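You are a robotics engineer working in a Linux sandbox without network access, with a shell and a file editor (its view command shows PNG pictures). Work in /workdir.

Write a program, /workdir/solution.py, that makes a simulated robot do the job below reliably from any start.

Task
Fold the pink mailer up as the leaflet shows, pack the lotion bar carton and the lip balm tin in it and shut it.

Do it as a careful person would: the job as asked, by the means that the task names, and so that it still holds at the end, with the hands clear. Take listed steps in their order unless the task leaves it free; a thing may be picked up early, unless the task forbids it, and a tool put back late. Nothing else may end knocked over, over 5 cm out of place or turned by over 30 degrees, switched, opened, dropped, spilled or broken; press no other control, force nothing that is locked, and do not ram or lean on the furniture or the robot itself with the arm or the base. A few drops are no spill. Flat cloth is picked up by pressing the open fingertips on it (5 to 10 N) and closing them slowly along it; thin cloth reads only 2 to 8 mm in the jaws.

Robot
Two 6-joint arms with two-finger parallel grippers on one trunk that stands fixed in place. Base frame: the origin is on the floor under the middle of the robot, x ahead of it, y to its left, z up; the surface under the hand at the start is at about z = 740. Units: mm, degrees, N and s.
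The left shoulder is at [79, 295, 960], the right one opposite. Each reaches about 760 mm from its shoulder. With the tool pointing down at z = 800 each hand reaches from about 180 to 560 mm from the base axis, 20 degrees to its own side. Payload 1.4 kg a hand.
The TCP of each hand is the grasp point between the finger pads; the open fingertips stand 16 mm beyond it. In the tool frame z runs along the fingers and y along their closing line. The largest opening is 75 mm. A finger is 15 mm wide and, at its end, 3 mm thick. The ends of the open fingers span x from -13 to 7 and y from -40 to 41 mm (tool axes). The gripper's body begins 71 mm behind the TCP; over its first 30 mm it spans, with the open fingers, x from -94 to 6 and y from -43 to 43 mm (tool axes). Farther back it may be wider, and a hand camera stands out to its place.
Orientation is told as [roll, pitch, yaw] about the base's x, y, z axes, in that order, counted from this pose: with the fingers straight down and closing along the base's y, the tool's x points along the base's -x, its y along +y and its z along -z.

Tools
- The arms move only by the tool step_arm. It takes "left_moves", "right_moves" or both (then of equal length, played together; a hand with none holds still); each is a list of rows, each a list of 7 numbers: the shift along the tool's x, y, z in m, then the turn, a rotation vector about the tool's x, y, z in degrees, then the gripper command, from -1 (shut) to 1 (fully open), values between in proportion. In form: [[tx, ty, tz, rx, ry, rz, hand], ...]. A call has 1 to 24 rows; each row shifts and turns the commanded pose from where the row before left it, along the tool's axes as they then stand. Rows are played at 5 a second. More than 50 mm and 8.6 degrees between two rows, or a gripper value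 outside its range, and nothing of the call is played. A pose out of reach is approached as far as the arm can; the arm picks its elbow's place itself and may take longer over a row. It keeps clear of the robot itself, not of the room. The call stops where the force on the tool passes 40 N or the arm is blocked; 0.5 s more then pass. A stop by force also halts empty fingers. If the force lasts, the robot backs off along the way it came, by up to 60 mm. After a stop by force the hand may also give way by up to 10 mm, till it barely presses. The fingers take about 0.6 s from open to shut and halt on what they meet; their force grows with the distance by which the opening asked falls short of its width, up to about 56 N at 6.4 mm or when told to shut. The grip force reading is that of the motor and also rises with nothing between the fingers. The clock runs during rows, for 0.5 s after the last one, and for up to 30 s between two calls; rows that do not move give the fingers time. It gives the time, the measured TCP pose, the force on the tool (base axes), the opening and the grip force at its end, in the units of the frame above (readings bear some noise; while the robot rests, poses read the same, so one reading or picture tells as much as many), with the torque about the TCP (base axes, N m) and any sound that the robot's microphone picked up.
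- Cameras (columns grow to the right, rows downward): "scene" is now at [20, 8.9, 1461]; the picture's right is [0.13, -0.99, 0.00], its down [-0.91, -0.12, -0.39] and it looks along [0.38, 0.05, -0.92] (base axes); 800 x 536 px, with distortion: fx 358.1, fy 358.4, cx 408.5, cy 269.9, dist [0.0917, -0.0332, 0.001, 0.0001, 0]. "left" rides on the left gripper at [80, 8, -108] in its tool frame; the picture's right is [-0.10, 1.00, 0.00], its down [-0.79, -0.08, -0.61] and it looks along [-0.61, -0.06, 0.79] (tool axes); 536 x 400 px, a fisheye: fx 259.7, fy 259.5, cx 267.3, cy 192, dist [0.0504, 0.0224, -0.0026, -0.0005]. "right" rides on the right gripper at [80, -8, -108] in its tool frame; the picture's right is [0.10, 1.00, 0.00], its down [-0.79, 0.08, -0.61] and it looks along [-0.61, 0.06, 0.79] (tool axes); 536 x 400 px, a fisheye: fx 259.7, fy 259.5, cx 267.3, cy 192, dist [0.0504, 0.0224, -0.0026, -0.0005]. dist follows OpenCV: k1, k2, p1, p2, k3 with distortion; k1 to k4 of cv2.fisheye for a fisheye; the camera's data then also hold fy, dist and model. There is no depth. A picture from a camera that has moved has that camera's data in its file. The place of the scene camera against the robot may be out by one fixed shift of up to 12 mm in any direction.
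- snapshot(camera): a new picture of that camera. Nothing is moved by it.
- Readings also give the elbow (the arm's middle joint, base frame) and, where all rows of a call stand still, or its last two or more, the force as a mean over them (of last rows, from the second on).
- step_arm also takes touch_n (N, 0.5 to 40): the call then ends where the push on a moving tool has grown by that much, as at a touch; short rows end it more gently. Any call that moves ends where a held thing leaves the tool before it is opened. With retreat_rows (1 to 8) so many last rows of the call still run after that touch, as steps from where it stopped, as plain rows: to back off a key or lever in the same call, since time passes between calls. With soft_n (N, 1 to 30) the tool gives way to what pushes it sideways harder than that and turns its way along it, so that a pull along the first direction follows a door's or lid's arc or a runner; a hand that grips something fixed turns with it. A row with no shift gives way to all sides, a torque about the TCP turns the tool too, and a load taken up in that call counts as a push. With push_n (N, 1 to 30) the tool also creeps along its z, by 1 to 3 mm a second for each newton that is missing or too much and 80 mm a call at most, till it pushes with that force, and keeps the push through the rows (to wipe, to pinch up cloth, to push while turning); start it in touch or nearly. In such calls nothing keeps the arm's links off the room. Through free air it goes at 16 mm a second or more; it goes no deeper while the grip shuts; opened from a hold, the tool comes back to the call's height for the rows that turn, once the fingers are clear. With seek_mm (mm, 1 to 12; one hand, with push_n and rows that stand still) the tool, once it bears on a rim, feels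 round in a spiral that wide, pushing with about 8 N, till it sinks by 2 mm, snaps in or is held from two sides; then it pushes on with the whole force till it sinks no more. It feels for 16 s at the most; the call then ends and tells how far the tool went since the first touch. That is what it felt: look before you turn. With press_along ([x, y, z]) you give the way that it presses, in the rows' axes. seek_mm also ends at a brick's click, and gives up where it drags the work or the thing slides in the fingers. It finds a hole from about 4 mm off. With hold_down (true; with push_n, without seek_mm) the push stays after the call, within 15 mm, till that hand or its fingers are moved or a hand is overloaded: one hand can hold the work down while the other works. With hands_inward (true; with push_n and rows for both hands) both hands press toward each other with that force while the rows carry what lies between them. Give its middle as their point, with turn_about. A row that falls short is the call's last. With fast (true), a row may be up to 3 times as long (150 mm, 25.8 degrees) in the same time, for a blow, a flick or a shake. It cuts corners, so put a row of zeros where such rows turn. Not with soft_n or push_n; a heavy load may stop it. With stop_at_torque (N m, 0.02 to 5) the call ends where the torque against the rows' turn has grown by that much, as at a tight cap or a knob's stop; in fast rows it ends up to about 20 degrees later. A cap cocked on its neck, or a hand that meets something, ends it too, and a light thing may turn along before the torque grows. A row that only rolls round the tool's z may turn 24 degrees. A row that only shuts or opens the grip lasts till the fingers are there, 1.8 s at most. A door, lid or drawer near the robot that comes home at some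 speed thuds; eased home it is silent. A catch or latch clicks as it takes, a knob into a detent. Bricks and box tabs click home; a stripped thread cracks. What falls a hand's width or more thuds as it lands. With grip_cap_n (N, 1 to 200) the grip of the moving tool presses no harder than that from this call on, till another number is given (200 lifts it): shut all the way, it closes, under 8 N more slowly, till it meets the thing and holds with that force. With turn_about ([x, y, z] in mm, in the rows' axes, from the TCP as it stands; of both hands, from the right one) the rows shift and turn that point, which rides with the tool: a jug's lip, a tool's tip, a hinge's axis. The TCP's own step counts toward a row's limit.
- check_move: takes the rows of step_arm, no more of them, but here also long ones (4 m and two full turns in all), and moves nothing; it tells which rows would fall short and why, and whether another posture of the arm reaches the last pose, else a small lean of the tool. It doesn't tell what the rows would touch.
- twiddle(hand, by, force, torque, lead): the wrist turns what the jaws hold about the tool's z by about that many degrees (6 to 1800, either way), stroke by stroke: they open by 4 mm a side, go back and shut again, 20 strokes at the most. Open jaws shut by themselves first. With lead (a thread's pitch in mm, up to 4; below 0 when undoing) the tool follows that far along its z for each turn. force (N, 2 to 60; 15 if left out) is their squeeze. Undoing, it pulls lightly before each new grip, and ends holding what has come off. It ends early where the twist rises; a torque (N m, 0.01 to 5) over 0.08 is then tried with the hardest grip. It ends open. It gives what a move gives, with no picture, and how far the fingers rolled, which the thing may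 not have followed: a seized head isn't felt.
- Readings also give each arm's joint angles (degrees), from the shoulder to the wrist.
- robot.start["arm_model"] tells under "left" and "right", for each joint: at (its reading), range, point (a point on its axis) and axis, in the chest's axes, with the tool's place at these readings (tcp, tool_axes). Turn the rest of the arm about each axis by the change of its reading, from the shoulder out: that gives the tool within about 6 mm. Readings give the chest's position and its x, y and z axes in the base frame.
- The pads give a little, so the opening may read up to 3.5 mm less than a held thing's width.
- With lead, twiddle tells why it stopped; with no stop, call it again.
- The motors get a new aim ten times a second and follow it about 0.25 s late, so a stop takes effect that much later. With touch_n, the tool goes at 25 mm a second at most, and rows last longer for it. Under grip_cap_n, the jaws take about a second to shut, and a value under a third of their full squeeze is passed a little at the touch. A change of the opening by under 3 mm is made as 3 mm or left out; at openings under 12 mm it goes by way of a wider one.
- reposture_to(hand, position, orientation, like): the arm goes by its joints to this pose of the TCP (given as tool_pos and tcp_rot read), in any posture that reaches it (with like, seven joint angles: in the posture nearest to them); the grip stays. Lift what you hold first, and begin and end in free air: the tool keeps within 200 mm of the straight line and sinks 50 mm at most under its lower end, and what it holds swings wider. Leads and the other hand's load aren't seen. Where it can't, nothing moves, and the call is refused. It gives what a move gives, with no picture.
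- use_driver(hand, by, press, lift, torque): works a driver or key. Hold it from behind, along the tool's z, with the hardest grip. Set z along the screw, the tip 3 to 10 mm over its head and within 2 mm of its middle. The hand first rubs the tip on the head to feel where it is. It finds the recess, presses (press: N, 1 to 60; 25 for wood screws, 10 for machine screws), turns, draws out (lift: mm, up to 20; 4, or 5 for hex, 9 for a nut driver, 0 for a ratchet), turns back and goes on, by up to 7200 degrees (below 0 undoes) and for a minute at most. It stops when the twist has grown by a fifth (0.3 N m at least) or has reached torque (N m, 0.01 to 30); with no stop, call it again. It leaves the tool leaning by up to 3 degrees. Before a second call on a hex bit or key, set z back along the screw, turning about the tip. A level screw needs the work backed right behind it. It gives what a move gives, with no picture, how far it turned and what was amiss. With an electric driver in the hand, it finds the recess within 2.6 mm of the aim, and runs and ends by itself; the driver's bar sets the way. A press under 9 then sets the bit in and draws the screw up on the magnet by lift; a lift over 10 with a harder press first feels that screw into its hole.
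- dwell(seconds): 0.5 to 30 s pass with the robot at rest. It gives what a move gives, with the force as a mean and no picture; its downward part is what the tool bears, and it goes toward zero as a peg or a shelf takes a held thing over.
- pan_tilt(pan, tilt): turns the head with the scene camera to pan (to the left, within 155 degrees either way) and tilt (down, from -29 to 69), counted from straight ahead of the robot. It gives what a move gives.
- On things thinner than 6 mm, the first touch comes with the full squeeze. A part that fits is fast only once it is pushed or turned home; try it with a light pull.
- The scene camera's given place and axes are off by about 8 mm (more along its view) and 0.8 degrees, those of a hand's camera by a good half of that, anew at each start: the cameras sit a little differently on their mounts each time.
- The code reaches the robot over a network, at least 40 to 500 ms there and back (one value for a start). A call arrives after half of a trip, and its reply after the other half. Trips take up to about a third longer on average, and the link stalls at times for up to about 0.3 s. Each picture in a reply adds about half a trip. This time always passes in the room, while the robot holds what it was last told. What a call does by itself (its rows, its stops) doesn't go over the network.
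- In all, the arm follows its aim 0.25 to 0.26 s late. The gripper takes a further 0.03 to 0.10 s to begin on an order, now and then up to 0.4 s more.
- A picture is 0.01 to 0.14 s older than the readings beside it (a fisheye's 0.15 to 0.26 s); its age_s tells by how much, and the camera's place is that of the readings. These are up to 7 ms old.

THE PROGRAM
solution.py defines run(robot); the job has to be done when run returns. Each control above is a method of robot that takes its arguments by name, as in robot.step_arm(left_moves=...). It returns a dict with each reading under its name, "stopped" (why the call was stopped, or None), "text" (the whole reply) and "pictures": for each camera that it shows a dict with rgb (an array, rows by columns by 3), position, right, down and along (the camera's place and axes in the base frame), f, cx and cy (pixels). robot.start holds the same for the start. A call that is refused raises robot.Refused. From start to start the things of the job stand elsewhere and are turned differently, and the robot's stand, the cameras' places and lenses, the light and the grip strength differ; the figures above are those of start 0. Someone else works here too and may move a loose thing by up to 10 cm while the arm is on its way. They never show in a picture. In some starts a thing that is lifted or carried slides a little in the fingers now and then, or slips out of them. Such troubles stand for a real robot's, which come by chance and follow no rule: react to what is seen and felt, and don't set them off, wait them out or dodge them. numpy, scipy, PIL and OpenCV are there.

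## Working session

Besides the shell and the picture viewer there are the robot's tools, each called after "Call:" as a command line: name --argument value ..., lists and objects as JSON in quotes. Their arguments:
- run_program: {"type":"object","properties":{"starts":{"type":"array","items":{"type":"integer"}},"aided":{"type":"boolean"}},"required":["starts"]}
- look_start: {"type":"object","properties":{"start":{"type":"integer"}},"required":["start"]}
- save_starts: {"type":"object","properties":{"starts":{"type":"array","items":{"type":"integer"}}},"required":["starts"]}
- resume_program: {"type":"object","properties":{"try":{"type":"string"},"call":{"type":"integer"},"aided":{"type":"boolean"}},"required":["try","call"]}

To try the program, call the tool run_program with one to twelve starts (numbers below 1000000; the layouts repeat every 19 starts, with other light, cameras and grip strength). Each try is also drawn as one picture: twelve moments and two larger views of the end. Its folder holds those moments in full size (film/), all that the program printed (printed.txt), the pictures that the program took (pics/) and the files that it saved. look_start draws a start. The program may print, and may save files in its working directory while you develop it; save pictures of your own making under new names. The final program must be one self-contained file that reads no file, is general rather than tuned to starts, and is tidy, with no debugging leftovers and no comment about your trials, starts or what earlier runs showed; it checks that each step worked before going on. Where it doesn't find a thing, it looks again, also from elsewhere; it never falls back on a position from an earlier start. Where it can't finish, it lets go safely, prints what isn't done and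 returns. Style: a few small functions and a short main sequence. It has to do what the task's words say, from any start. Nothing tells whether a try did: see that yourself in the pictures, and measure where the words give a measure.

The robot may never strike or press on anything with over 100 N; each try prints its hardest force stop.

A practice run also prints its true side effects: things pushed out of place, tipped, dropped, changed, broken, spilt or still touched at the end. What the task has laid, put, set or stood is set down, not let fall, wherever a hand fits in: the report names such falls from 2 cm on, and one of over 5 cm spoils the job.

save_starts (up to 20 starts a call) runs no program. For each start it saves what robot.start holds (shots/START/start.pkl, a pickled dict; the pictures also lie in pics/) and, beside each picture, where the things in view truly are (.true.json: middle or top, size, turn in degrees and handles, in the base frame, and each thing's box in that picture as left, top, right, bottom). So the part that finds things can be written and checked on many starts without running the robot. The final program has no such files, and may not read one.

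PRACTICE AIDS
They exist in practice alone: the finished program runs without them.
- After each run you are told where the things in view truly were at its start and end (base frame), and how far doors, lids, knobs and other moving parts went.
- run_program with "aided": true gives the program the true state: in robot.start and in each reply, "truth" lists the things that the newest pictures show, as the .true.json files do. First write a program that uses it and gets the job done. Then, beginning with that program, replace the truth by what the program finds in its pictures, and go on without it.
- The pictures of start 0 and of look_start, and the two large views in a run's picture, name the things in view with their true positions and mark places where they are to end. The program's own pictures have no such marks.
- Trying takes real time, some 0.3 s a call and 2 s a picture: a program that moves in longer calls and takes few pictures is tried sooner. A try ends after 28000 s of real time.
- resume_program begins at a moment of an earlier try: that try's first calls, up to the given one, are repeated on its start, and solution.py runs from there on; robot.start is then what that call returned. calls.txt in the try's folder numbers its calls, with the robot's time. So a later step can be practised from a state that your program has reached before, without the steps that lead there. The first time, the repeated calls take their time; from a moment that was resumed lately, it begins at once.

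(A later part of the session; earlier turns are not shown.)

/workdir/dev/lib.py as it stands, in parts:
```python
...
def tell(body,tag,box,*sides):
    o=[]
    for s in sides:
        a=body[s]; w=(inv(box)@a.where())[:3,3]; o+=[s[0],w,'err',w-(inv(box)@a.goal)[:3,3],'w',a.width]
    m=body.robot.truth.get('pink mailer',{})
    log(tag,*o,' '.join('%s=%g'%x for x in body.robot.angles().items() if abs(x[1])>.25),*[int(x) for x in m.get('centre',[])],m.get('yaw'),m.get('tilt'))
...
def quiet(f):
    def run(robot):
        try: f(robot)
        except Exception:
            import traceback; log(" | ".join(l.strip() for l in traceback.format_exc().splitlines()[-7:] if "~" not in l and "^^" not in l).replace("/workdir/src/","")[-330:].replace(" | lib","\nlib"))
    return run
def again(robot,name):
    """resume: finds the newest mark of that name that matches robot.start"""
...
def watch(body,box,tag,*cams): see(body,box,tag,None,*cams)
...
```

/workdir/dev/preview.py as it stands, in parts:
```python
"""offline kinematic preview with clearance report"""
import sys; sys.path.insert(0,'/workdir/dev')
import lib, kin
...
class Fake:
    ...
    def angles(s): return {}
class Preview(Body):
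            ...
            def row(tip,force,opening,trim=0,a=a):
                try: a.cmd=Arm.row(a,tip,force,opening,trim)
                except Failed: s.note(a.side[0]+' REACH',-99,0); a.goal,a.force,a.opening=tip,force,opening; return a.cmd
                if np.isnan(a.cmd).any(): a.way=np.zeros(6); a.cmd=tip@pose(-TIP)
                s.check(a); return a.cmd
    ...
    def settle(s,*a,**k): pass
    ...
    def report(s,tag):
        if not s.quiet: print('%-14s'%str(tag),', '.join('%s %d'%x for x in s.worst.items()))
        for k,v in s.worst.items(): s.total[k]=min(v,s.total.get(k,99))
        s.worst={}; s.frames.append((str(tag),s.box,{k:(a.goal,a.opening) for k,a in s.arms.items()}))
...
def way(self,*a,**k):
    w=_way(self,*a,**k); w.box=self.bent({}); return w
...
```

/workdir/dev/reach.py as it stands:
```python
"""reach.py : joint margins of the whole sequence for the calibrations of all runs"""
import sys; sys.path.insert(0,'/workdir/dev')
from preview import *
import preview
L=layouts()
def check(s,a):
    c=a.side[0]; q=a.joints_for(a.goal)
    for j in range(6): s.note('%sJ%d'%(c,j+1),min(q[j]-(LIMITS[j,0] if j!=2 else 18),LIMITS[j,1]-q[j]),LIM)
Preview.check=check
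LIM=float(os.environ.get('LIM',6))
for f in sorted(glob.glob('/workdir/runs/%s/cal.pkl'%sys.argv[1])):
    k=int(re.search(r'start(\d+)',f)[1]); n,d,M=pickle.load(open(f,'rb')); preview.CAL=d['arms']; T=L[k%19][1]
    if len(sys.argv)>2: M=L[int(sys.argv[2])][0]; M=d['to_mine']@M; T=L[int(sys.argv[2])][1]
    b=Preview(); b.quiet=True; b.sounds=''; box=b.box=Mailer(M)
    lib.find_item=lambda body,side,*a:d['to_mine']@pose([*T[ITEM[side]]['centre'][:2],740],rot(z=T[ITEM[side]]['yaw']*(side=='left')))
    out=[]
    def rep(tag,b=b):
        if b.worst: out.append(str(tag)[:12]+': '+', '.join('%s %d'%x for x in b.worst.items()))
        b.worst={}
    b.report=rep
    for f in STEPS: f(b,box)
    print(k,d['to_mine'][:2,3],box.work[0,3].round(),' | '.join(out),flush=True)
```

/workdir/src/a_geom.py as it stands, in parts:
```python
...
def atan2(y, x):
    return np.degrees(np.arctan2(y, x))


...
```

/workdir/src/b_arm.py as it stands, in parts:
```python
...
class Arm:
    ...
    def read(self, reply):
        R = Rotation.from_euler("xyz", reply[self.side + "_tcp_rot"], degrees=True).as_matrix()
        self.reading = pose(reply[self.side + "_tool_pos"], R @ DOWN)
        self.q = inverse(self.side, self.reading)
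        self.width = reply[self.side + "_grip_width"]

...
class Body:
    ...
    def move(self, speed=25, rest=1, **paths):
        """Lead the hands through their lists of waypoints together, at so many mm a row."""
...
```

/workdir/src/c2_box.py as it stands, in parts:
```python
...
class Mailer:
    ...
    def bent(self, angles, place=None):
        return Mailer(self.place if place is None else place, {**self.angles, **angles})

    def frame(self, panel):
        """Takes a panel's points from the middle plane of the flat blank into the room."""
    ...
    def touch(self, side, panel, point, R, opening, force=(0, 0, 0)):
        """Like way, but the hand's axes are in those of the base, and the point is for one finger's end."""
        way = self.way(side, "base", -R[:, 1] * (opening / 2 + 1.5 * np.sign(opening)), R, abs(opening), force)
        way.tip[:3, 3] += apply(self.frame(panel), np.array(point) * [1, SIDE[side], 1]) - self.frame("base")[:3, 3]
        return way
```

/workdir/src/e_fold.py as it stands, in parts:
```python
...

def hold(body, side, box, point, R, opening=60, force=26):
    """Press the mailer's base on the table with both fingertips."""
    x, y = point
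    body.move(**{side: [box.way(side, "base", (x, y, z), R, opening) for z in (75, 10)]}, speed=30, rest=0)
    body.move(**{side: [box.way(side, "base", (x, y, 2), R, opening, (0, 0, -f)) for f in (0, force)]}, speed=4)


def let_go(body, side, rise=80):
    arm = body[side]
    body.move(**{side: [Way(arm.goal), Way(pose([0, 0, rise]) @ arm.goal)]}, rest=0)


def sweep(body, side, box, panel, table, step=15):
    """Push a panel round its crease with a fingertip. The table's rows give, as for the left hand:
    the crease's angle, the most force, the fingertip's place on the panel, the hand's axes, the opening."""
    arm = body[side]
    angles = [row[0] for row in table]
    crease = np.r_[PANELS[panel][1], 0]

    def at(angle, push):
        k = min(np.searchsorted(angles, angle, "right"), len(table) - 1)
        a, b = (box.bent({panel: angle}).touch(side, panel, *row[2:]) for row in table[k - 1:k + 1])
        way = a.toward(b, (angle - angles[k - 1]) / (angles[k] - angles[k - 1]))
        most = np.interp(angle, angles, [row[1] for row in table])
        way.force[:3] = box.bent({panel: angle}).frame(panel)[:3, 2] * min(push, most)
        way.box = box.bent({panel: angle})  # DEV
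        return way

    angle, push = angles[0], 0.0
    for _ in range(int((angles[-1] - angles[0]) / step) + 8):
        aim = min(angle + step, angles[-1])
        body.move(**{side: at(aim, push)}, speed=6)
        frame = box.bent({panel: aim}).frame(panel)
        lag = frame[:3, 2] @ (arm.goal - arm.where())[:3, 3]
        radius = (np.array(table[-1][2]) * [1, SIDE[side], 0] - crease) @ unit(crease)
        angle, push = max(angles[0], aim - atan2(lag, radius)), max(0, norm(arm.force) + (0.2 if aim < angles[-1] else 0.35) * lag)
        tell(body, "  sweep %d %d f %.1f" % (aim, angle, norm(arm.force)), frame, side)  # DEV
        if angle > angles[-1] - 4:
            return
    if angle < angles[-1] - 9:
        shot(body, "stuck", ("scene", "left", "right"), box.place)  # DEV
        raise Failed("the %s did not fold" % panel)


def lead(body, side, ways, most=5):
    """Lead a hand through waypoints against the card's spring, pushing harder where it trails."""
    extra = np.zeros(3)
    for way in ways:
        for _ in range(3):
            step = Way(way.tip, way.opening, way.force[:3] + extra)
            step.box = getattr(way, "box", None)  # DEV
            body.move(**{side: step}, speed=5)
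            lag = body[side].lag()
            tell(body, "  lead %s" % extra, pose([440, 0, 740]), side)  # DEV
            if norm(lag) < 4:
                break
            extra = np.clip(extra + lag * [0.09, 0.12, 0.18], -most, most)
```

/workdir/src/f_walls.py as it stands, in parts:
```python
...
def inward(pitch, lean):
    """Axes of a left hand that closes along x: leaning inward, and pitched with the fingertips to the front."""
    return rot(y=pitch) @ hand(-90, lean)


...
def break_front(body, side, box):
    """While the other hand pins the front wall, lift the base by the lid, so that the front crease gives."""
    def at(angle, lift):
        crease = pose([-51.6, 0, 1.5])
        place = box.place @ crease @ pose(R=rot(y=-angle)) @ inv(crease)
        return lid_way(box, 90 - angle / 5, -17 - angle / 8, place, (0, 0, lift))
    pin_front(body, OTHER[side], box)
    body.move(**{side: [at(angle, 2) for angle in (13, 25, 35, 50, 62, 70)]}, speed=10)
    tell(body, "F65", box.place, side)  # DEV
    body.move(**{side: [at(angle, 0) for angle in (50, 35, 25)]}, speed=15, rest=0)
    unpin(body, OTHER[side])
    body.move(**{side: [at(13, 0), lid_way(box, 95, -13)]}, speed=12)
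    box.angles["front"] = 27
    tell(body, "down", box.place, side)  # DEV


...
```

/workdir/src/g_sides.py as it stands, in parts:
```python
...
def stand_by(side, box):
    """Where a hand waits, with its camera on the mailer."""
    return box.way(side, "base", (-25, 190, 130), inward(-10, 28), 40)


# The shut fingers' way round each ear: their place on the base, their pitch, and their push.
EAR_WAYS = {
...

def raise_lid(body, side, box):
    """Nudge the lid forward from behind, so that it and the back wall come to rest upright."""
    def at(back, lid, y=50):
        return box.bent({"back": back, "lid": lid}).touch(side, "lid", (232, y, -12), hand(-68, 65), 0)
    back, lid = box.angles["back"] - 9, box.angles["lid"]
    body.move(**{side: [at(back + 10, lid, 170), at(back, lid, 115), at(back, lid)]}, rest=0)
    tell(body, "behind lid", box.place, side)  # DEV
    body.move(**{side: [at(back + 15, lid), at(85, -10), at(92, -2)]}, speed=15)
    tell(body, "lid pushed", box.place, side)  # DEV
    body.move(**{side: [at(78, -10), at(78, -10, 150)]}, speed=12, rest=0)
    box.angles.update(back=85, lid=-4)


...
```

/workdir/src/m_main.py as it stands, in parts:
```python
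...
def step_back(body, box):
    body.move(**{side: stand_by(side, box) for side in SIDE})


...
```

```bash
cd /workdir; cat > /tmp/sub.py <<'E'
def sub(f,a,b):
    f='/workdir/src/'+f if '/' not in f else f
    s=open(f).read(); assert a in s,(f,a); open(f,'w').write(s.replace(a,b))
def cut(f,a,z,b):
    """replace from a up to (not including) z"""
    f='/workdir/src/'+f if '/' not in f else f
    s=open(f).read(); i=s.index(a); j=s.index(z,i+1) if z else len(s); open(f,'w').write(s[:i]+b+s[j:])
E
python3 - <<'E'
exec(open('/tmp/sub.py').read())
sub('f_walls.py','(13, 25, 35, 50, 62, 70)','(13, 25, 35, 50, 64)')
sub('e_fold.py','def sweep(body, side, box, panel, table, step=15):','def sweep(body, side, box, panel, table, push=0.0, step=15):')
sub('e_fold.py','angle, push = angles[0], 0.0','angle = angles[0]')
sub('e_fold.py','''        angle, push = max(angles[0], aim - atan2(lag, radius)), max(0, norm(arm.force) + (0.2 if aim < angles[-1] else 0.35) * lag)
''','''        gain = norm(STIFFNESS * frame[:3, 2]) * (1.2 if aim < angles[-1] else 2)
        angle, push = max(angles[0], aim - atan2(lag, radius)), max(0, norm(arm.force) + gain * lag)
''')
sub('e_fold.py','extra + lag * [0.09, 0.12, 0.18]','extra + lag * STIFFNESS')
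sub('e_fold.py','def hold(','''STIFFNESS = np.array([0.09, 0.12, 0.18])  # N that are added for each mm by which a hand trails


def hold(''')
cut('g_sides.py',"# The shut fingers' way round","def raise_lid",'''# For each ear, along its way: its angle, the fingertips' distance from its crease, and their pitch.
EAR_WAYS = {"back": [(-25, 27, -22), (20, 30, -27), (75, 34, -27), (135, 31, -27), (180, 31, -27)],
            "front": [(-10, 32, -25), (50, 35, -15), (100, 34, 0), (135, 31, 6), (177, 31, 14)]}


def fold_ear(body, side, box, wall):
    """Turn an ear far into the box, so that it stays in line with the side."""
    def at(angle, radius, pitch, gap=3, up=23):
        return box.bent({ear: angle}).touch(side, ear, (sign * (51.6 + up), 85 + radius, -gap), inward(pitch, 45), 0)
    ear, sign = "%s %s ear" % (side, wall), np.sign(PANELS[wall][1][0])
    table = EAR_WAYS[wall]
    angle, radius, pitch = table[0]
    body.move(**{side: [at(angle, 90, pitch, 15, 55), at(angle, 65, pitch, 20), at(angle, radius + 3, pitch, 22)]}, speed=18)
    body.settle(side, within=2)
    tell(body, wall + " ear start", box.place, side)  # DEV
    rows = [(angle, 4.5, (sign * 74.6, 85 + radius, -3), inward(pitch, 45), 0) for angle, radius, pitch in table]
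    sweep(body, side, box.bent({wall: 85}), ear, rows, push=1.5, step=22)
    tell(body, wall + " ear", box.place, side)  # DEV
    back = [box.bent({wall: 85, ear: row[0]}).touch(side, ear, *row[2:]) for row in rows[-2:1:-1]]
    body.move(**{side: back + [box.way(side, "base", (0, 125, 30), inward(-10, 45))]}, speed=8, rest=0)
    box.angles[ear] = 88


def fold_ears(body, side, box):
    """Fold both ears of one side; the other hand's fingers hold the base and keep the walls from tipping in."""
    hold(body, OTHER[side], box, (4, 47), inward(-6, 26), 44, 20)
    watch(body, box, side + "earhold", side)
    for wall in EAR_WAYS:
        fold_ear(body, side, box, wall)
    body.move(**{side: stand_by(side, box)}, rest=0)
    let_go(body, OTHER[side], 90)
    body.move(**{OTHER[side]: stand_by(OTHER[side], box)})
    tell(body, "ears done", box.place, side)  # DEV


''')
E
cat > /tmp/e5.py <<'E'
import sys; sys.path.insert(0,'/workdir/dev')
from preview import *
import preview
n,d,(B,_)=pickle.load(open('runs/075_start22/front.pkl','rb')); preview.CAL=d['arms']
b=Preview(); box=b.box=B.bent({},WORK); step_back(b,box); b.worst={}
lib.tell=lambda body,tag,*a: body.report(tag)
fold_ears(b,'left',box)
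box.angles.update(front=70,back=74); print()
fold_ears(b,'right',box)
E
python3 /tmp/e5.py | cut -c1-200
```

```text
leftearhold    r tip/base -33
back ear start r tip/base -33, l cam/table 29, l finger/left wing -22, l body/left wing -7, l finger/left back ear -9
  sweep -3 -3 f 1.5 l cam/table 29, l finger/left back ear -10, l finger/left wing -18, l body/left wing -1, r tip/base -33, l tip/left back ear -23
  sweep 19 19 f 1.5 l cam/table 29, l tip/left back ear -21, l finger/left back ear -4, r tip/base -33
  sweep 41 41 f 1.5 l tip/left back ear -19, l finger/left back ear 0, r tip/base -33
  sweep 63 63 f 1.5 l tip/left back ear -18, r tip/base -33
  sweep 85 85 f 1.5 r tip/base -33, l tip/left back ear -16
  sweep 107 107 f 1.5 r tip/base -33, l tip/left back ear -16
  sweep 129 129 f 1.5 r tip/base -33, hands 53, l tip/left back ear -18
  sweep 151 151 f 1.5 hands 45, r tip/base -33, l tip/left back ear -17
  sweep 173 173 f 1.5 hands 39, r tip/base -33, l tip/left back ear -20, l body/left wing 3
  sweep 180 180 f 1.5 l cam/table 29, hands 38, l tip/back -28, l tip/left back ear -22, l body/left wing -5, r tip/base -33
back ear       
front ear start hands 42, l tip/left back ear -21, l body/left wing 6, r tip/base -33, l cam/table 28
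  sweep 12 12 f 1.5 l cam/table 28, r tip/base -33, l tip/left front ear -18
  sweep 34 34 f 1.5 r tip/base -33, l tip/left front ear -16
  sweep 56 56 f 1.5 r tip/base -33, l tip/left front ear -15
  sweep 78 78 f 1.5 r tip/base -33, l tip/left front ear -19
  sweep 100 100 f 1.5 r tip/base -33, l tip/left front ear -15
  sweep 122 122 f 1.5 r tip/base -33, l tip/left front ear -18
  sweep 144 144 f 1.5 r tip/base -33, hands 50, l tip/left front ear -20
  sweep 166 166 f 1.5 hands 43, r tip/base -33, l tip/left front ear -21
  sweep 177 177 f 1.5 l cam/table 28, hands 41, l tip/front -25, l tip/left front ear -23, l finger/front -11, l finger/left front ear -13, r tip/base -33
front ear      
ears done      hands 45, l tip/left front ear -21, r tip/base -33, l finger/left front ear 0

rightearhold   l tip/base -33
back ear start l tip/base -33, r cam/table 17, r tip/right back ear -16, r finger/right wing -11, r body/right wing 1, r finger/right back ear -7
  sweep -3 -3 f 1.5 r cam/table 22, r finger/right back ear -13, r finger/right wing -21, r body/right wing -5, l tip/base -33, r tip/right back ear -22
  sweep 19 19 f 1.5 r cam/table 29, r tip/right back ear -21, r finger/right back ear -4, l tip/base -33
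  sweep 41 41 f 1.5 r tip/right back ear -19, r finger/right back ear 0, l tip/base -33
  sweep 63 63 f 1.5 r tip/right back ear -18, l tip/base -33
  sweep 85 85 f 1.5 l tip/base -33, r tip/right back ear -16
  sweep 107 107 f 1.5 l tip/base -33, r tip/right back ear -16
  sweep 129 129 f 1.5 l tip/base -33, hands 52, r tip/right back ear -18
  sweep 151 151 f 1.5 hands 43, l tip/base -33, r tip/right back ear -17
  sweep 173 173 f 1.5 hands 41, l tip/base -33, r tip/right back ear -20, r body/right wing 3
  sweep 180 180 f 1.5 r cam/table 29, hands 40, r tip/back -28, r tip/right back ear -22, r body/right wing 0, l tip/base -33
back ear       
front ear start hands 43, r tip/right back ear -21, r body/right wing 6, l tip/base -33, r J3 8, r cam/table 18
  sweep 12 12 f 1.5 r cam/table 20, l tip/base -33, r tip/right front ear -18
  sweep 34 34 f 1.5 l tip/base -33, r tip/right front ear -16
  sweep 56 56 f 1.5 l tip/base -33, r tip/right front ear -15
  sweep 78 78 f 1.5 l tip/base -33, r tip/right front ear -19
  sweep 100 100 f 1.5 l tip/base -33, r tip/right front ear -15
  sweep 122 122 f 1.5 l tip/base -33, r tip/right front ear -18
  sweep 144 144 f 1.5 hands 47, l tip/base -33, r tip/right front ear -20
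  sweep 166 166 f 1.5 hands 41, l tip/base -33, r tip/right front ear -21
  sweep 177 177 f 1.5 r cam/table 28, hands 39, r tip/front -25, r tip/right front ear -23, r finger/front -11, r finger/right front ear -13, l tip/base -33
front ear      
ears done      hands 43, r tip/right front ear -21, l tip/base -33
```

```bash
cd /workdir; python3 - <<'E'
exec(open('/tmp/sub.py').read())
cut('g_sides.py',"# For each ear, along","def fold_ears",'''# For each ear, along its way: its angle, the fingertips' distance from its crease, and their pitch.
EAR_WAYS = {"back": [(-25, 34, -40), (0, 32, -36), (40, 33, -27), (100, 33, -27), (135, 31, -27), (178, 31, -27)],
            "front": [(-10, 32, -25), (20, 33, -22), (50, 35, -15), (100, 34, 0), (135, 31, 6), (174, 31, 14)]}


def fold_ear(body, side, box, wall):
    """Turn an ear far into the box, so that it stays in line with the side."""
    ear, x = "%s %s ear" % (side, wall), 76 * np.sign(PANELS[wall][1][0])
    rows = [(angle, 4.5, (x, 85 + radius, -3), inward(pitch, 45), 0) for angle, radius, pitch in EAR_WAYS[wall]]
    path = [box.bent({ear: rows[0][0]}).touch(side, ear, point, *rows[0][3:])
            for point in ((1.4 * x, 175, -15), (1.04 * x, 155, -19), (x, 139, -20), (x, 124, -12))]
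    body.move(**{side: path[:2]})
    body.settle(side, within=2)
    tell(body, wall + " ear start", box.place, side)  # DEV
    body.move(**{side: path[2:]}, speed=8, rest=0)
    tell(body, wall + " ear in", box.place, side)  # DEV
    sweep(body, side, box.bent({wall: 85}), ear, rows, push=1.5, step=22)
    tell(body, wall + " ear", box.place, side)  # DEV
    back = [box.bent({wall: 85, ear: row[0]}).touch(side, ear, *row[2:]) for row in rows[-2:1:-1]]
    body.move(**{side: back + [box.way(side, "base", (0, 125, 30), inward(-10, 45))]}, speed=8, rest=0)
    box.angles[ear] = 88


''')
E
sed -i 's/^lib.tell=.*/def rep(body,tag,*a):\n    body.worst={k:v for k,v in body.worst.items() if "tip\/" not in k or "wing" in k}; body.report(tag)\nlib.tell=rep/' /tmp/e5.py; python3 /tmp/e5.py | grep -vE 'f 1.5 *$' | cut -c1-150
```

```text
leftearhold    r tip/base -33
back ear start 
back ear in    l cam/table 27
  sweep -3 -3 f 1.5 l cam/table 27, l finger/left back ear -4
  sweep 19 19 f 1.5 l cam/table 29, l finger/left back ear -2
  sweep 129 129 f 1.5 hands 53
  sweep 151 151 f 1.5 hands 45
  sweep 173 173 f 1.5 hands 39, l body/left wing 3
  sweep 178 178 f 1.5 hands 39, l body/left wing 0
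back ear       
front ear start hands 43, l body/left wing 7
front ear in   l cam/table 29
  sweep 144 144 f 1.5 hands 50
  sweep 166 166 f 1.5 hands 44
  sweep 174 174 f 1.5 hands 42, l finger/front -1, l finger/left front ear -10
front ear      
ears done      hands 46

rightearhold   l tip/base -33
back ear start r cam/table 17
back ear in    r cam/table 16
  sweep -3 -3 f 1.5 r cam/table 21, r finger/right back ear -8
  sweep 19 19 f 1.5 r cam/table 29, r finger/right back ear -2
  sweep 129 129 f 1.5 hands 52
  sweep 151 151 f 1.5 hands 44
  sweep 173 173 f 1.5 hands 41, r body/right wing 4
  sweep 178 178 f 1.5 hands 40, r body/right wing 1
back ear       
front ear start hands 43, r body/right wing 7, r J3 8, r cam/table 22
front ear in   r cam/table 20
  sweep 12 12 f 1.5 r cam/table 25
  sweep 144 144 f 1.5 hands 47
  sweep 166 166 f 1.5 hands 41
  sweep 174 174 f 1.5 hands 40, r finger/front -1, r finger/right front ear -10
front ear      
ears done      hands 44
```

```bash
cd /workdir; python3 - <<'E'
exec(open('/tmp/sub.py').read())
sub('g_sides.py','''    body.move(**{side: path[:2]})
''','''    for way in path:
        way.tip[2, 3] = max(way.tip[2, 3], TABLE + 25)
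    body.move(**{side: path[:2]})
''')
sub('/workdir/dev/lib.py','''    return run
def again''','''        robot.pan_tilt(pan=150,tilt=-29)
    return run
def again''')
E
python3 dev/reach.py '076*' | cut -c1-200
```

```text
19 [-8.8 -1.3] 423.0 
20 [5.47 2.93] 423.0 
21 [-2.84 10.02] 423.0 
23 [-9.97  8.  ] 423.0 
24 [-3.64  6.84] 436.0 
25 [-2.91 -3.88] 423.0 
26 [ 29.63 -10.54] 445.0 gripped: lJ3 4, lJ4 3 | gripped: lJ3 4, lJ4 3
27 [  7.19 -10.2 ] 445.0 
28 [22.85  1.45] 423.0 
31 [-16.88  11.84] 423.0 
33 [0.78 2.02] 423.0 
34 [-6.13 11.62] 423.0 broken: rJ4 5 | astride: rJ4 3
```

Call:
run_program --starts '[19,20,23,26,27,34]' --aided true

```text
start 19: the program ran to its end; ended at 288 s after 187 calls; force stops 0; side effects: mailer is still touched; mailer left back ear is still touched; picture: runs/077_start19/film.png
truly, at the start (base frame, mm): pink mailer middle [286.0, 73.0, 741.0], turned -77.0 degrees; lotion bar carton middle [354.0, 320.0, 749.0], turned -67.0 degrees; pink mailer inside top [290.0, 74.0, 743.0], turned -77.0 degrees; lip balm tin middle [362.0, -288.0, 748.0], turned -95.0 degrees; pink mailer right wall top middle [321.0, -76.0, 741.0], turned to -0.0 degrees (shut 90.0, open 0.0); pink mailer right outer wall middle [313.0, -43.0, 741.0], turned to -0.0 degrees (shut 90.0, open 0.0); pink mailer right inner wall middle [328.0, -108.0, 741.0], turned to -0.0 degrees (shut 90.0, open 0.0); pink mailer left back ear middle [340.0, 196.0, 741.0], turned to 0.0 degrees (shut 90.0, open 0.0); pink mailer left lid wing middle [422.0, 206.0, 741.0], turned to 0.0 degrees (shut 90.0, open 0.0); pink mailer right back ear middle [389.0, -14.0, 741.0], turned to 0.0 degrees (shut 90.0, open 0.0); pink mailer right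 front ear middle [232.0, -50.0, 741.0], turned to -0.0 degrees (shut 90.0, open 0.0); pink mailer left wall top middle [251.0, 222.0, 741.0], turned to -0.0 degrees (shut 90.0, open 0.0); pink mailer left outer wall middle [259.0, 189.0, 741.0], turned to -0.0 degrees (shut 90.0, open 0.0); pink mailer left inner wall middle [244.0, 254.0, 741.0], turned to -0.0 degrees (shut 90.0, open 0.0); pink mailer lid middle [444.0, 110.0, 741.0], turned to -0.0 degrees (shut 90.0, open 0.0); pink mailer back wall middle [366.0, 91.0, 741.0], turned to -0.0 degrees (shut 90.0, open 0.0)
truly, at the end (base frame, mm): pink mailer middle [431.0, 3.0, 741.0], turned -88.0 degrees; lotion bar carton middle [381.0, 377.0, 749.0], turned 1.0 degrees; pink mailer inside top [435.0, 3.0, 743.0], turned -88.0 degrees; lip balm tin middle [362.0, -288.0, 748.0], turned -95.0 degrees; pink mailer left back ear middle [484.0, 67.0, 771.0], turned to 172.0 degrees (shut 90.0, open 0.0); pink mailer back wall middle [489.0, 5.0, 771.0], turned to 76.9 degrees (shut 90.0, open 0.0); pink mailer right outer wall middle [434.0, -116.0, 742.0], turned to 0.0 degrees (shut 90.0, open 0.0); pink mailer front wall middle [377.0, 2.0, 772.0], turned to 85.0 degrees (shut 90.0, open 0.0); pink mailer left outer wall middle [427.0, 122.0, 742.0], turned to 0.0 degrees (shut 90.0, open 0.0); pink mailer right front ear middle [377.0, -105.0, 770.0], turned to -8.7 degrees (shut 90.0, open 0.0); pink mailer right back ear middle [502.0, -99.0, 767.0], turned to -28.4 degrees (shut 90.0, open 0.0); pink mailer left lid wing middle [518.0, 105.0, 844.0], turned to 0.9 degrees (shut 90.0, open 0.0); pink mailer right wall top middle [435.0, -149.0, 742.0], turned to 0.0 degrees (shut 90.0, open 0.0); pink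 mailer lid middle [521.0, 6.0, 844.0], turned to -16.9 degrees (shut 90.0, open 0.0); pink mailer left wall top middle [426.0, 156.0, 742.0], turned to 0.1 degrees (shut 90.0, open 0.0); pink mailer left front ear middle [370.0, 109.0, 770.0], turned to -8.7 degrees (shut 90.0, open 0.0)
truly, parts that move: pink mailer right wall top turns from 90 (shut) to 0 (open) degrees: -0 at the start, -0 to -0 on the way, 0 at the end; pink mailer right outer wall turns from 90 (shut) to 0 (open) degrees: -0 at the start, -0 to 4.3 on the way, 0 at the end; pink mailer right inner wall turns from 90 (shut) to 0 (open) degrees: -0 at the start, -0 to -0 on the way, -0 at the end; pink mailer left back ear turns from 90 (shut) to 0 (open) degrees: 0 at the start, -53.1 to 172 on the way, 172 at the end; pink mailer left lid wing turns from 90 (shut) to 0 (open) degrees: 0 at the start, 0 to 9.4 on the way, 0.9 at the end; pink mailer right back ear turns from 90 (shut) to 0 (open) degrees: 0 at the start, -53.1 to 0 on the way, -28.4 at the end; pink mailer right front ear turns from 90 (shut) to 0 (open) degrees: -0 at the start, -24.4 to 0.5 on the way, -8.7 at the end; pink mailer left wall top turns from 90 (shut) to 0 (open) degrees: -0 at the start, -0.5 to 0.1 on the way, 0.1 at the end

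start 20: the program ran to its end; ended at 320 s after 182 calls; force stops 0; side effects: mailer is still touched; mailer left back ear is still touched; picture: runs/077_start20/film.png
truly, at the start (base frame, mm): pink mailer middle [363.0, -16.0, 741.0], turned -82.0 degrees; lotion bar carton middle [462.0, 233.0, 749.0], turned -62.0 degrees; pink mailer inside top [367.0, -15.0, 743.0], turned -82.0 degrees; lip balm tin middle [494.0, -371.0, 748.0], turned -109.0 degrees; pink mailer right wall top middle [386.0, -167.0, 741.0], turned to -0.0 degrees (shut 90.0, open 0.0); pink mailer right outer wall middle [381.0, -133.0, 741.0], turned to -0.0 degrees (shut 90.0, open 0.0); pink mailer right inner wall middle [391.0, -199.0, 741.0], turned to -0.0 degrees (shut 90.0, open 0.0); pink mailer right front ear middle [299.0, -134.0, 741.0], turned to -0.0 degrees (shut 90.0, open 0.0); pink mailer right back ear middle [459.0, -110.0, 741.0], turned to 0.0 degrees (shut 90.0, open 0.0); pink mailer front wall middle [282.0, -28.0, 741.0], turned to 0.0 degrees (shut 90.0, open 0.0); pink mailer back wall middle [444.0, -3.0, 741.0], turned to -0.0 degrees (shut 90.0, open 0.0); pink mailer right lid wing middle [538.0, -90.0, 741.0], turned to 0.0 degrees (shut 90.0, open 0.0); pink mailer lid middle [524.0, 8.0, 741.0], turned to -0.0 degrees (shut 90.0, open 0.0); pink mailer left front ear middle [268.0, 79.0, 741.0], turned to -0.0 degrees (shut 90.0, open 0.0); pink mailer left outer wall middle [346.0, 102.0, 741.0], turned to -0.0 degrees (shut 90.0, open 0.0); pink mailer left back ear middle [427.0, 103.0, 741.0], turned to 0.0 degrees (shut 90.0, open 0.0)
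truly, at the end (base frame, mm): pink mailer middle [409.0, -9.0, 741.0], turned -88.0 degrees; lotion bar carton middle [436.0, 320.0, 749.0], turned 0.0 degrees; pink mailer inside top [413.0, -9.0, 743.0], turned -88.0 degrees; lip balm tin middle [494.0, -371.0, 748.0], turned -109.0 degrees; pink mailer left back ear middle [464.0, 55.0, 770.0], turned to 172.0 degrees (shut 90.0, open 0.0); pink mailer back wall middle [469.0, -7.0, 771.0], turned to 73.6 degrees (shut 90.0, open 0.0); pink mailer right outer wall middle [412.0, -128.0, 742.0], turned to 0.0 degrees (shut 90.0, open 0.0); pink mailer front wall middle [355.0, -11.0, 772.0], turned to 85.2 degrees (shut 90.0, open 0.0); pink mailer right front ear middle [355.0, -118.0, 770.0], turned to -6.8 degrees (shut 90.0, open 0.0); pink mailer left outer wall middle [405.0, 110.0, 742.0], turned to 0.0 degrees (shut 90.0, open 0.0); pink mailer right back ear middle [480.0, -113.0, 767.0], turned to -21.9 degrees (shut 90.0, open 0.0); pink mailer left lid wing middle [501.0, 93.0, 843.0], turned to 1.0 degrees (shut 90.0, open 0.0); pink mailer right wall top middle [413.0, -162.0, 742.0], turned to 0.0 degrees (shut 90.0, open 0.0); pink mailer lid middle [504.0, -6.0, 842.0], turned to -15.7 degrees (shut 90.0, open 0.0); pink mailer left wall top middle [404.0, 144.0, 742.0], turned to 0.0 degrees (shut 90.0, open 0.0); pink mailer left front ear middle [349.0, 96.0, 770.0], turned to -6.8 degrees (shut 90.0, open 0.0)
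truly, parts that move: pink mailer right wall top turns from 90 (shut) to 0 (open) degrees: -0 at the start, -0 to -0 on the way, 0 at the end; pink mailer right outer wall turns from 90 (shut) to 0 (open) degrees: -0 at the start, -0 to 5 on the way, 0 at the end; pink mailer right inner wall turns from 90 (shut) to 0 (open) degrees: -0 at the start, -0 to -0 on the way, -0 at the end; pink mailer right front ear turns from 90 (shut) to 0 (open) degrees: -0 at the start, -20.6 to 0.8 on the way, -6.8 at the end; pink mailer right back ear turns from 90 (shut) to 0 (open) degrees: 0 at the start, -44 to 0 on the way, -21.9 at the end; pink mailer front wall turns from 90 (shut) to 0 (open) degrees: 0 at the start, 0 to 146 on the way, 85.2 at the end; pink mailer back wall turns from 90 (shut) to 0 (open) degrees: -0 at the start, -0 to 152.8 on the way, 73.6 at the end; pink mailer right lid wing turns from 90 (shut) to 0 (open) degrees: 0 at the start, 0 to 0 on the way, -0 at the end

start 23: the program ran to its end; ended at 316 s after 184 calls; force stops 0; side effects: mailer is still touched; mailer left back ear is still touched; picture: runs/077_start23/film.png
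truly, at the start (base frame, mm): pink mailer middle [407.0, 9.0, 741.0], turned -100.0 degrees; lotion bar carton middle [462.0, 334.0, 749.0], turned -61.0 degrees; pink mailer inside top [411.0, 8.0, 743.0], turned -100.0 degrees; lip balm tin middle [483.0, -285.0, 748.0], turned -87.0 degrees; pink mailer right front ear middle [309.0, -83.0, 741.0], turned to -0.0 degrees (shut 90.0, open 0.0); pink mailer right outer wall middle [386.0, -108.0, 741.0], turned to -0.0 degrees (shut 90.0, open 0.0); pink mailer right wall top middle [380.0, -141.0, 741.0], turned to -0.0 degrees (shut 90.0, open 0.0); pink mailer right inner wall middle [375.0, -174.0, 741.0], turned to -0.0 degrees (shut 90.0, open 0.0); pink mailer front wall middle [327.0, 23.0, 741.0], turned to 0.0 degrees (shut 90.0, open 0.0); pink mailer right back ear middle [468.0, -111.0, 741.0], turned to 0.0 degrees (shut 90.0, open 0.0); pink mailer back wall middle [488.0, -5.0, 741.0], turned to -0.0 degrees (shut 90.0, open 0.0); pink mailer left front ear middle [346.0, 129.0, 741.0], turned to -0.0 degrees (shut 90.0, open 0.0); pink mailer right lid wing middle [550.0, -117.0, 741.0], turned to 0.0 degrees (shut 90.0, open 0.0); pink mailer left outer wall middle [428.0, 126.0, 741.0], turned to -0.0 degrees (shut 90.0, open 0.0); pink mailer lid middle [567.0, -19.0, 741.0], turned to -0.0 degrees (shut 90.0, open 0.0); pink mailer left back ear middle [505.0, 101.0, 741.0], turned to 0.0 degrees (shut 90.0, open 0.0)
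truly, at the end (base frame, mm): pink mailer middle [430.0, -4.0, 742.0], turned -88.0 degrees; lotion bar carton middle [462.0, 334.0, 749.0], turned -61.0 degrees; pink mailer inside top [434.0, -4.0, 743.0], turned -88.0 degrees; pink mailer left back ear middle [462.0, 100.0, 769.0], turned to 36.7 degrees (shut 90.0, open 0.0); pink mailer left outer wall middle [426.0, 115.0, 741.0], turned to -0.0 degrees (shut 90.0, open 0.0); pink mailer left wall top middle [425.0, 149.0, 742.0], turned to 0.2 degrees (shut 90.0, open 0.0); pink mailer right outer wall middle [434.0, -123.0, 742.0], turned to 0.1 degrees (shut 90.0, open 0.0); pink mailer back wall middle [479.0, -2.0, 772.0], turned to 94.4 degrees (shut 90.0, open 0.0); pink mailer front wall middle [375.0, -6.0, 772.0], turned to 83.7 degrees (shut 90.0, open 0.0); pink mailer right back ear middle [491.0, -108.0, 771.0], turned to -22.9 degrees (shut 90.0, open 0.0); pink mailer right front ear middle [377.0, -113.0, 770.0], turned to -5.1 degrees (shut 90.0, open 0.0); pink mailer left inner wall middle [424.0, 182.0, 742.0], turned to -0.0 degrees (shut 90.0, open 0.0); pink mailer left lid wing middle [485.0, 97.0, 851.0], turned to 0.0 degrees (shut 90.0, open 0.0); pink mailer left front ear middle [370.0, 101.0, 770.0], turned to -5.1 degrees (shut 90.0, open 0.0); pink mailer right wall top middle [435.0, -157.0, 742.0], turned to -0.5 degrees (shut 90.0, open 0.0); pink mailer right lid wing middle [491.0, -101.0, 851.0], turned to 1.0 degrees (shut 90.0, open 0.0)
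truly, parts that move: pink mailer right front ear turns from 90 (shut) to 0 (open) degrees: -0 at the start, -17.9 to 0.1 on the way, -5.1 at the end; pink mailer right outer wall turns from 90 (shut) to 0 (open) degrees: -0 at the start, -0 to 2 on the way, 0.1 at the end; pink mailer right wall top turns from 90 (shut) to 0 (open) degrees: -0 at the start, -0.5 to -0 on the way, -0.5 at the end; pink mailer right inner wall turns from 90 (shut) to 0 (open) degrees: -0 at the start, -0 to 0.6 on the way, 0.5 at the end; pink mailer front wall turns from 90 (shut) to 0 (open) degrees: 0 at the start, 0 to 144.9 on the way, 83.7 at the end; pink mailer right back ear turns from 90 (shut) to 0 (open) degrees: 0 at the start, -45.1 to 0 on the way, -22.9 at the end; pink mailer back wall turns from 90 (shut) to 0 (open) degrees: -0 at the start, -0 to 153.4 on the way, 94.4 at the end; pink mailer left front ear turns from 90 (shut) to 0 (open) degrees: -0 at the start, -17.9 to 0.4 on the way, -5.1 at the end

start 26: the program ran to its end; ended at 462 s after 271 calls; force stops 1, the hardest at 40 N; side effects: mailer front is still touched; mailer left side is still touched; mailer left inner is still touched; picture: runs/077_start26/film.png
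truly, at the start (base frame, mm): pink mailer middle [451.0, -112.0, 741.0], turned -119.0 degrees; lotion bar carton middle [564.0, 212.0, 749.0], turned -99.0 degrees; pink mailer inside top [454.0, -114.0, 743.0], turned -119.0 degrees; lip balm tin middle [575.0, -368.0, 748.0], turned -84.0 degrees; pink mailer right inner wall middle [360.0, -274.0, 741.0], turned to -0.0 degrees (shut 90.0, open 0.0); pink mailer right wall top middle [376.0, -245.0, 741.0], turned to -0.0 degrees (shut 90.0, open 0.0); pink mailer right outer wall middle [393.0, -216.0, 741.0], turned to -0.0 degrees (shut 90.0, open 0.0); pink mailer right front ear middle [328.0, -167.0, 741.0], turned to -0.0 degrees (shut 90.0, open 0.0); pink mailer right back ear middle [469.0, -245.0, 741.0], turned to 0.0 degrees (shut 90.0, open 0.0)
truly, at the end (base frame, mm): pink mailer middle [394.0, 7.0, 741.0], turned -90.0 degrees; lotion bar carton middle [594.0, 206.0, 749.0], turned -100.0 degrees; pink mailer inside top [398.0, 7.0, 743.0], turned -90.0 degrees; pink mailer left inner wall middle [393.0, 88.0, 775.0], turned to 108.6 degrees (shut 90.0, open 0.0); pink mailer left outer wall middle [393.0, 95.0, 772.0], turned to 89.9 degrees (shut 90.0, open 0.0); pink mailer left wall top middle [393.0, 92.0, 804.0], turned to 70.2 degrees (shut 90.0, open 0.0); pink mailer left back ear middle [423.0, 92.0, 771.0], turned to 89.5 degrees (shut 90.0, open 0.0); pink mailer right front ear middle [364.0, -80.0, 772.0], turned to 86.0 degrees (shut 90.0, open 0.0); pink mailer left front ear middle [363.0, 92.0, 772.0], turned to 89.5 degrees (shut 90.0, open 0.0); pink mailer front wall middle [341.0, 7.0, 772.0], turned to 87.2 degrees (shut 90.0, open 0.0); pink mailer right back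 ear middle [424.0, -79.0, 771.0], turned to 87.0 degrees (shut 90.0, open 0.0); pink mailer right outer wall middle [394.0, -112.0, 742.0], turned to 0.8 degrees (shut 90.0, open 0.0); pink mailer left lid wing middle [462.0, 106.0, 850.0], turned to -0.0 degrees (shut 90.0, open 0.0); pink mailer back wall middle [446.0, 7.0, 772.0], turned to 87.9 degrees (shut 90.0, open 0.0); pink mailer right wall top middle [395.0, -146.0, 742.0], turned to 0.8 degrees (shut 90.0, open 0.0); pink mailer lid middle [463.0, 7.0, 850.0], turned to -15.4 degrees (shut 90.0, open 0.0)
truly, parts that move: pink mailer right inner wall turns from 90 (shut) to 0 (open) degrees: -0 at the start, -0 to 0.6 on the way, 0.6 at the end; pink mailer right wall top turns from 90 (shut) to 0 (open) degrees: -0 at the start, -0.5 to 0.9 on the way, 0.8 at the end; pink mailer right outer wall turns from 90 (shut) to 0 (open) degrees: -0 at the start, -0.2 to 3.7 on the way, 0.8 at the end; pink mailer right front ear turns from 90 (shut) to 0 (open) degrees: -0 at the start, -16.3 to 161.5 on the way, 86 at the end; pink mailer right back ear turns from 90 (shut) to 0 (open) degrees: 0 at the start, -46.7 to 167.8 on the way, 87 at the end; pink mailer right lid wing turns from 90 (shut) to 0 (open) degrees: 0 at the start, 0 to 8.6 on the way, 1.1 at the end; pink mailer back wall turns from 90 (shut) to 0 (open) degrees: -0 at the start, -0 to 154.1 on the way, 87.9 at the end; pink mailer front wall turns from 90 (shut) to 0 (open) degrees: 0 at the start, -0.1 to 144.2 on the way, 87.2 at the end

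start 27: the program ran to its end; ended at 257 s after 164 calls; force stops 0; side effects: mailer is still touched; mailer left back ear is still touched; picture: runs/077_start27/film.png
truly, at the start (base frame, mm): pink mailer middle [464.0, -68.0, 741.0], turned -63.0 degrees; lotion bar carton middle [591.0, 256.0, 749.0], turned -73.0 degrees; pink mailer inside top [467.0, -66.0, 743.0], turned -63.0 degrees; lip balm tin middle [595.0, -347.0, 748.0], turned -105.0 degrees; pink mailer right front ear middle [440.0, -200.0, 741.0], turned to -0.0 degrees (shut 90.0, open 0.0); pink mailer left inner wall middle [381.0, 98.0, 741.0], turned to -0.0 degrees (shut 90.0, open 0.0)
truly, at the end (base frame, mm): pink mailer middle [414.0, 9.0, 741.0], turned -88.0 degrees; pink mailer inside top [418.0, 9.0, 743.0], turned -88.0 degrees; lip balm tin middle [595.0, -347.0, 748.0], turned -105.0 degrees; pink mailer left back ear middle [467.0, 74.0, 770.0], turned to 172.0 degrees (shut 90.0, open 0.0); pink mailer back wall middle [472.0, 11.0, 771.0], turned to 76.2 degrees (shut 90.0, open 0.0); pink mailer right outer wall middle [418.0, -110.0, 742.0], turned to 0.1 degrees (shut 90.0, open 0.0); pink mailer front wall middle [359.0, 7.0, 772.0], turned to 84.6 degrees (shut 90.0, open 0.0); pink mailer left outer wall middle [409.0, 128.0, 742.0], turned to 0.0 degrees (shut 90.0, open 0.0); pink mailer right front ear middle [361.0, -100.0, 770.0], turned to -7.0 degrees (shut 90.0, open 0.0); pink mailer right back ear middle [486.0, -93.0, 767.0], turned to -26.8 degrees (shut 90.0, open 0.0); pink mailer left lid wing middle [501.0, 112.0, 844.0], turned to 1.0 degrees (shut 90.0, open 0.0); pink mailer right wall top middle [420.0, -144.0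, 742.0], turned to -0.0 degrees (shut 90.0, open 0.0); pink mailer lid middle [505.0, 13.0, 844.0], turned to -16.3 degrees (shut 90.0, open 0.0); pink mailer left wall top middle [408.0, 162.0, 742.0], turned to 0.2 degrees (shut 90.0, open 0.0); pink mailer left front ear middle [353.0, 114.0, 770.0], turned to -7.0 degrees (shut 90.0, open 0.0); pink mailer right lid wing middle [509.0, -87.0, 844.0], turned to -0.0 degrees (shut 90.0, open 0.0)
truly, parts that move: pink mailer right front ear turns from 90 (shut) to 0 (open) degrees: -0 at the start, -21.4 to 0.3 on the way, -7 at the end; pink mailer left inner wall turns from 90 (shut) to 0 (open) degrees: -0 at the start, -0 to 0.5 on the way, 0.4 at the end; pink mailer left wall top turns from 90 (shut) to 0 (open) degrees: -0 at the start, -0.5 to 0.2 on the way, 0.2 at the end; pink mailer left outer wall turns from 90 (shut) to 0 (open) degrees: -0 at the start, -0.3 to 1.8 on the way, 0 at the end; pink mailer left back ear turns from 90 (shut) to 0 (open) degrees: 0 at the start, -52.4 to 172 on the way, 172 at the end; pink mailer right inner wall turns from 90 (shut) to 0 (open) degrees: -0 at the start, -0 to -0 on the way, -0 at the end; pink mailer right wall top turns from 90 (shut) to 0 (open) degrees: -0 at the start, -0 to -0 on the way, -0 at the end; pink mailer front wall turns from 90 (shut) to 0 (open) degrees: 0 at the start, 0 to 146.4 on the way, 84.6 at the end

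start 34: the program ran to its end; ended at 763 s after 466 calls; force stops 0; side effects: none; picture: runs/077_start34/film.png
truly, at the start (base frame, mm): pink mailer middle [343.0, 109.0, 741.0], turned -117.0 degrees; lotion bar carton middle [438.0, 383.0, 749.0], turned -123.0 degrees; pink mailer inside top [346.0, 107.0, 743.0], turned -117.0 degrees; lip balm tin middle [441.0, -247.0, 748.0], turned -92.0 degrees; pink mailer left front ear middle [319.0, 241.0, 741.0], turned to -0.0 degrees (shut 90.0, open 0.0); pink mailer left inner wall middle [426.0, 275.0, 741.0], turned to -0.0 degrees (shut 90.0, open 0.0); pink mailer right inner wall middle [259.0, -57.0, 741.0], turned to -0.0 degrees (shut 90.0, open 0.0); pink mailer left wall top middle [412.0, 245.0, 741.0], turned to -0.0 degrees (shut 90.0, open 0.0); pink mailer left outer wall middle [396.0, 215.0, 741.0], turned to -0.0 degrees (shut 90.0, open 0.0); pink mailer right wall top middle [274.0, -28.0, 741.0], turned to -0.0 degrees (shut 90.0, open 0.0); pink mailer right lid wing middle [443.0, -53.0, 741.0], turned to 0.0 degrees (shut 90.0, open 0.0)
truly, at the end (base frame, mm): pink mailer middle [362.0, -45.0, 741.0], turned -107.0 degrees; lotion bar carton middle [378.0, -17.0, 752.0], turned 164.0 degrees; lip balm tin middle [357.0, -75.0, 751.0], turned -107.0 degrees; pink mailer right lid wing middle [348.0, -116.0, 835.0], turned to 103.1 degrees (shut 90.0, open 0.0); pink mailer right wall top middle [337.0, -127.0, 803.0], turned to 81.7 degrees (shut 90.0, open 0.0); pink mailer right outer wall middle [336.0, -130.0, 772.0], turned to 89.6 degrees (shut 90.0, open 0.0); pink mailer right front ear middle [309.0, -118.0, 771.0], turned to 89.5 degrees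 (shut 90.0, open 0.0); pink mailer right inner wall middle [338.0, -123.0, 774.0], turned to 97.6 degrees (shut 90.0, open 0.0); pink mailer tuck flap middle [338.0, -38.0, 885.0], turned to 68.1 degrees (shut 90.0, open 0.0); pink mailer lid middle [387.0, -53.0, 846.0], turned to 28.8 degrees (shut 90.0, open 0.0); pink mailer left lid wing middle [390.0, 23.0, 835.0], turned to 98.2 degrees (shut 90.0, open 0.0); pink mailer left wall top middle [387.0, 36.0, 802.0], turned to 94.2 degrees (shut 90.0, open 0.0); pink mailer left outer wall middle [388.0, 39.0, 772.0], turned to 89.6 degrees (shut 90.0, open 0.0); pink mailer left front ear middle [359.0, 45.0, 771.0], turned to 89.4 degrees (shut 90.0, open 0.0); pink mailer left inner wall middle [386.0, 33.0, 772.0], turned to 85.1 degrees (shut 90.0, open 0.0); pink mailer front wall middle [313.0, -30.0, 772.0], turned to 89.5 degrees (shut 90.0, open 0.0)
truly, parts that move: pink mailer left front ear turns from 90 (shut) to 0 (open) degrees: -0 at the start, -21 to 161.2 on the way, 89.4 at the end; pink mailer left inner wall turns from 90 (shut) to 0 (open) degrees: -0 at the start, -0 to 109.4 on the way, 85.1 at the end; pink mailer right inner wall turns from 90 (shut) to 0 (open) degrees: -0 at the start, -0 to 109.1 on the way, 97.6 at the end; pink mailer left wall top turns from 90 (shut) to 0 (open) degrees: -0 at the start, -0 to 98.1 on the way, 94.2 at the end; pink mailer left outer wall turns from 90 (shut) to 0 (open) degrees: -0 at the start, -0 to 90.4 on the way, 89.6 at the end; pink mailer right wall top turns from 90 (shut) to 0 (open) degrees: -0 at the start, -0.5 to 97.4 on the way, 81.7 at the end; pink mailer right lid wing turns from 90 (shut) to 0 (open) degrees: 0 at the start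, 0 to 172 on the way, 103.1 at the end; pink mailer front wall turns from 90 (shut) to 0 (open) degrees: 0 at the start, 0 to 146.3 on the way, 89.5 at the end
```

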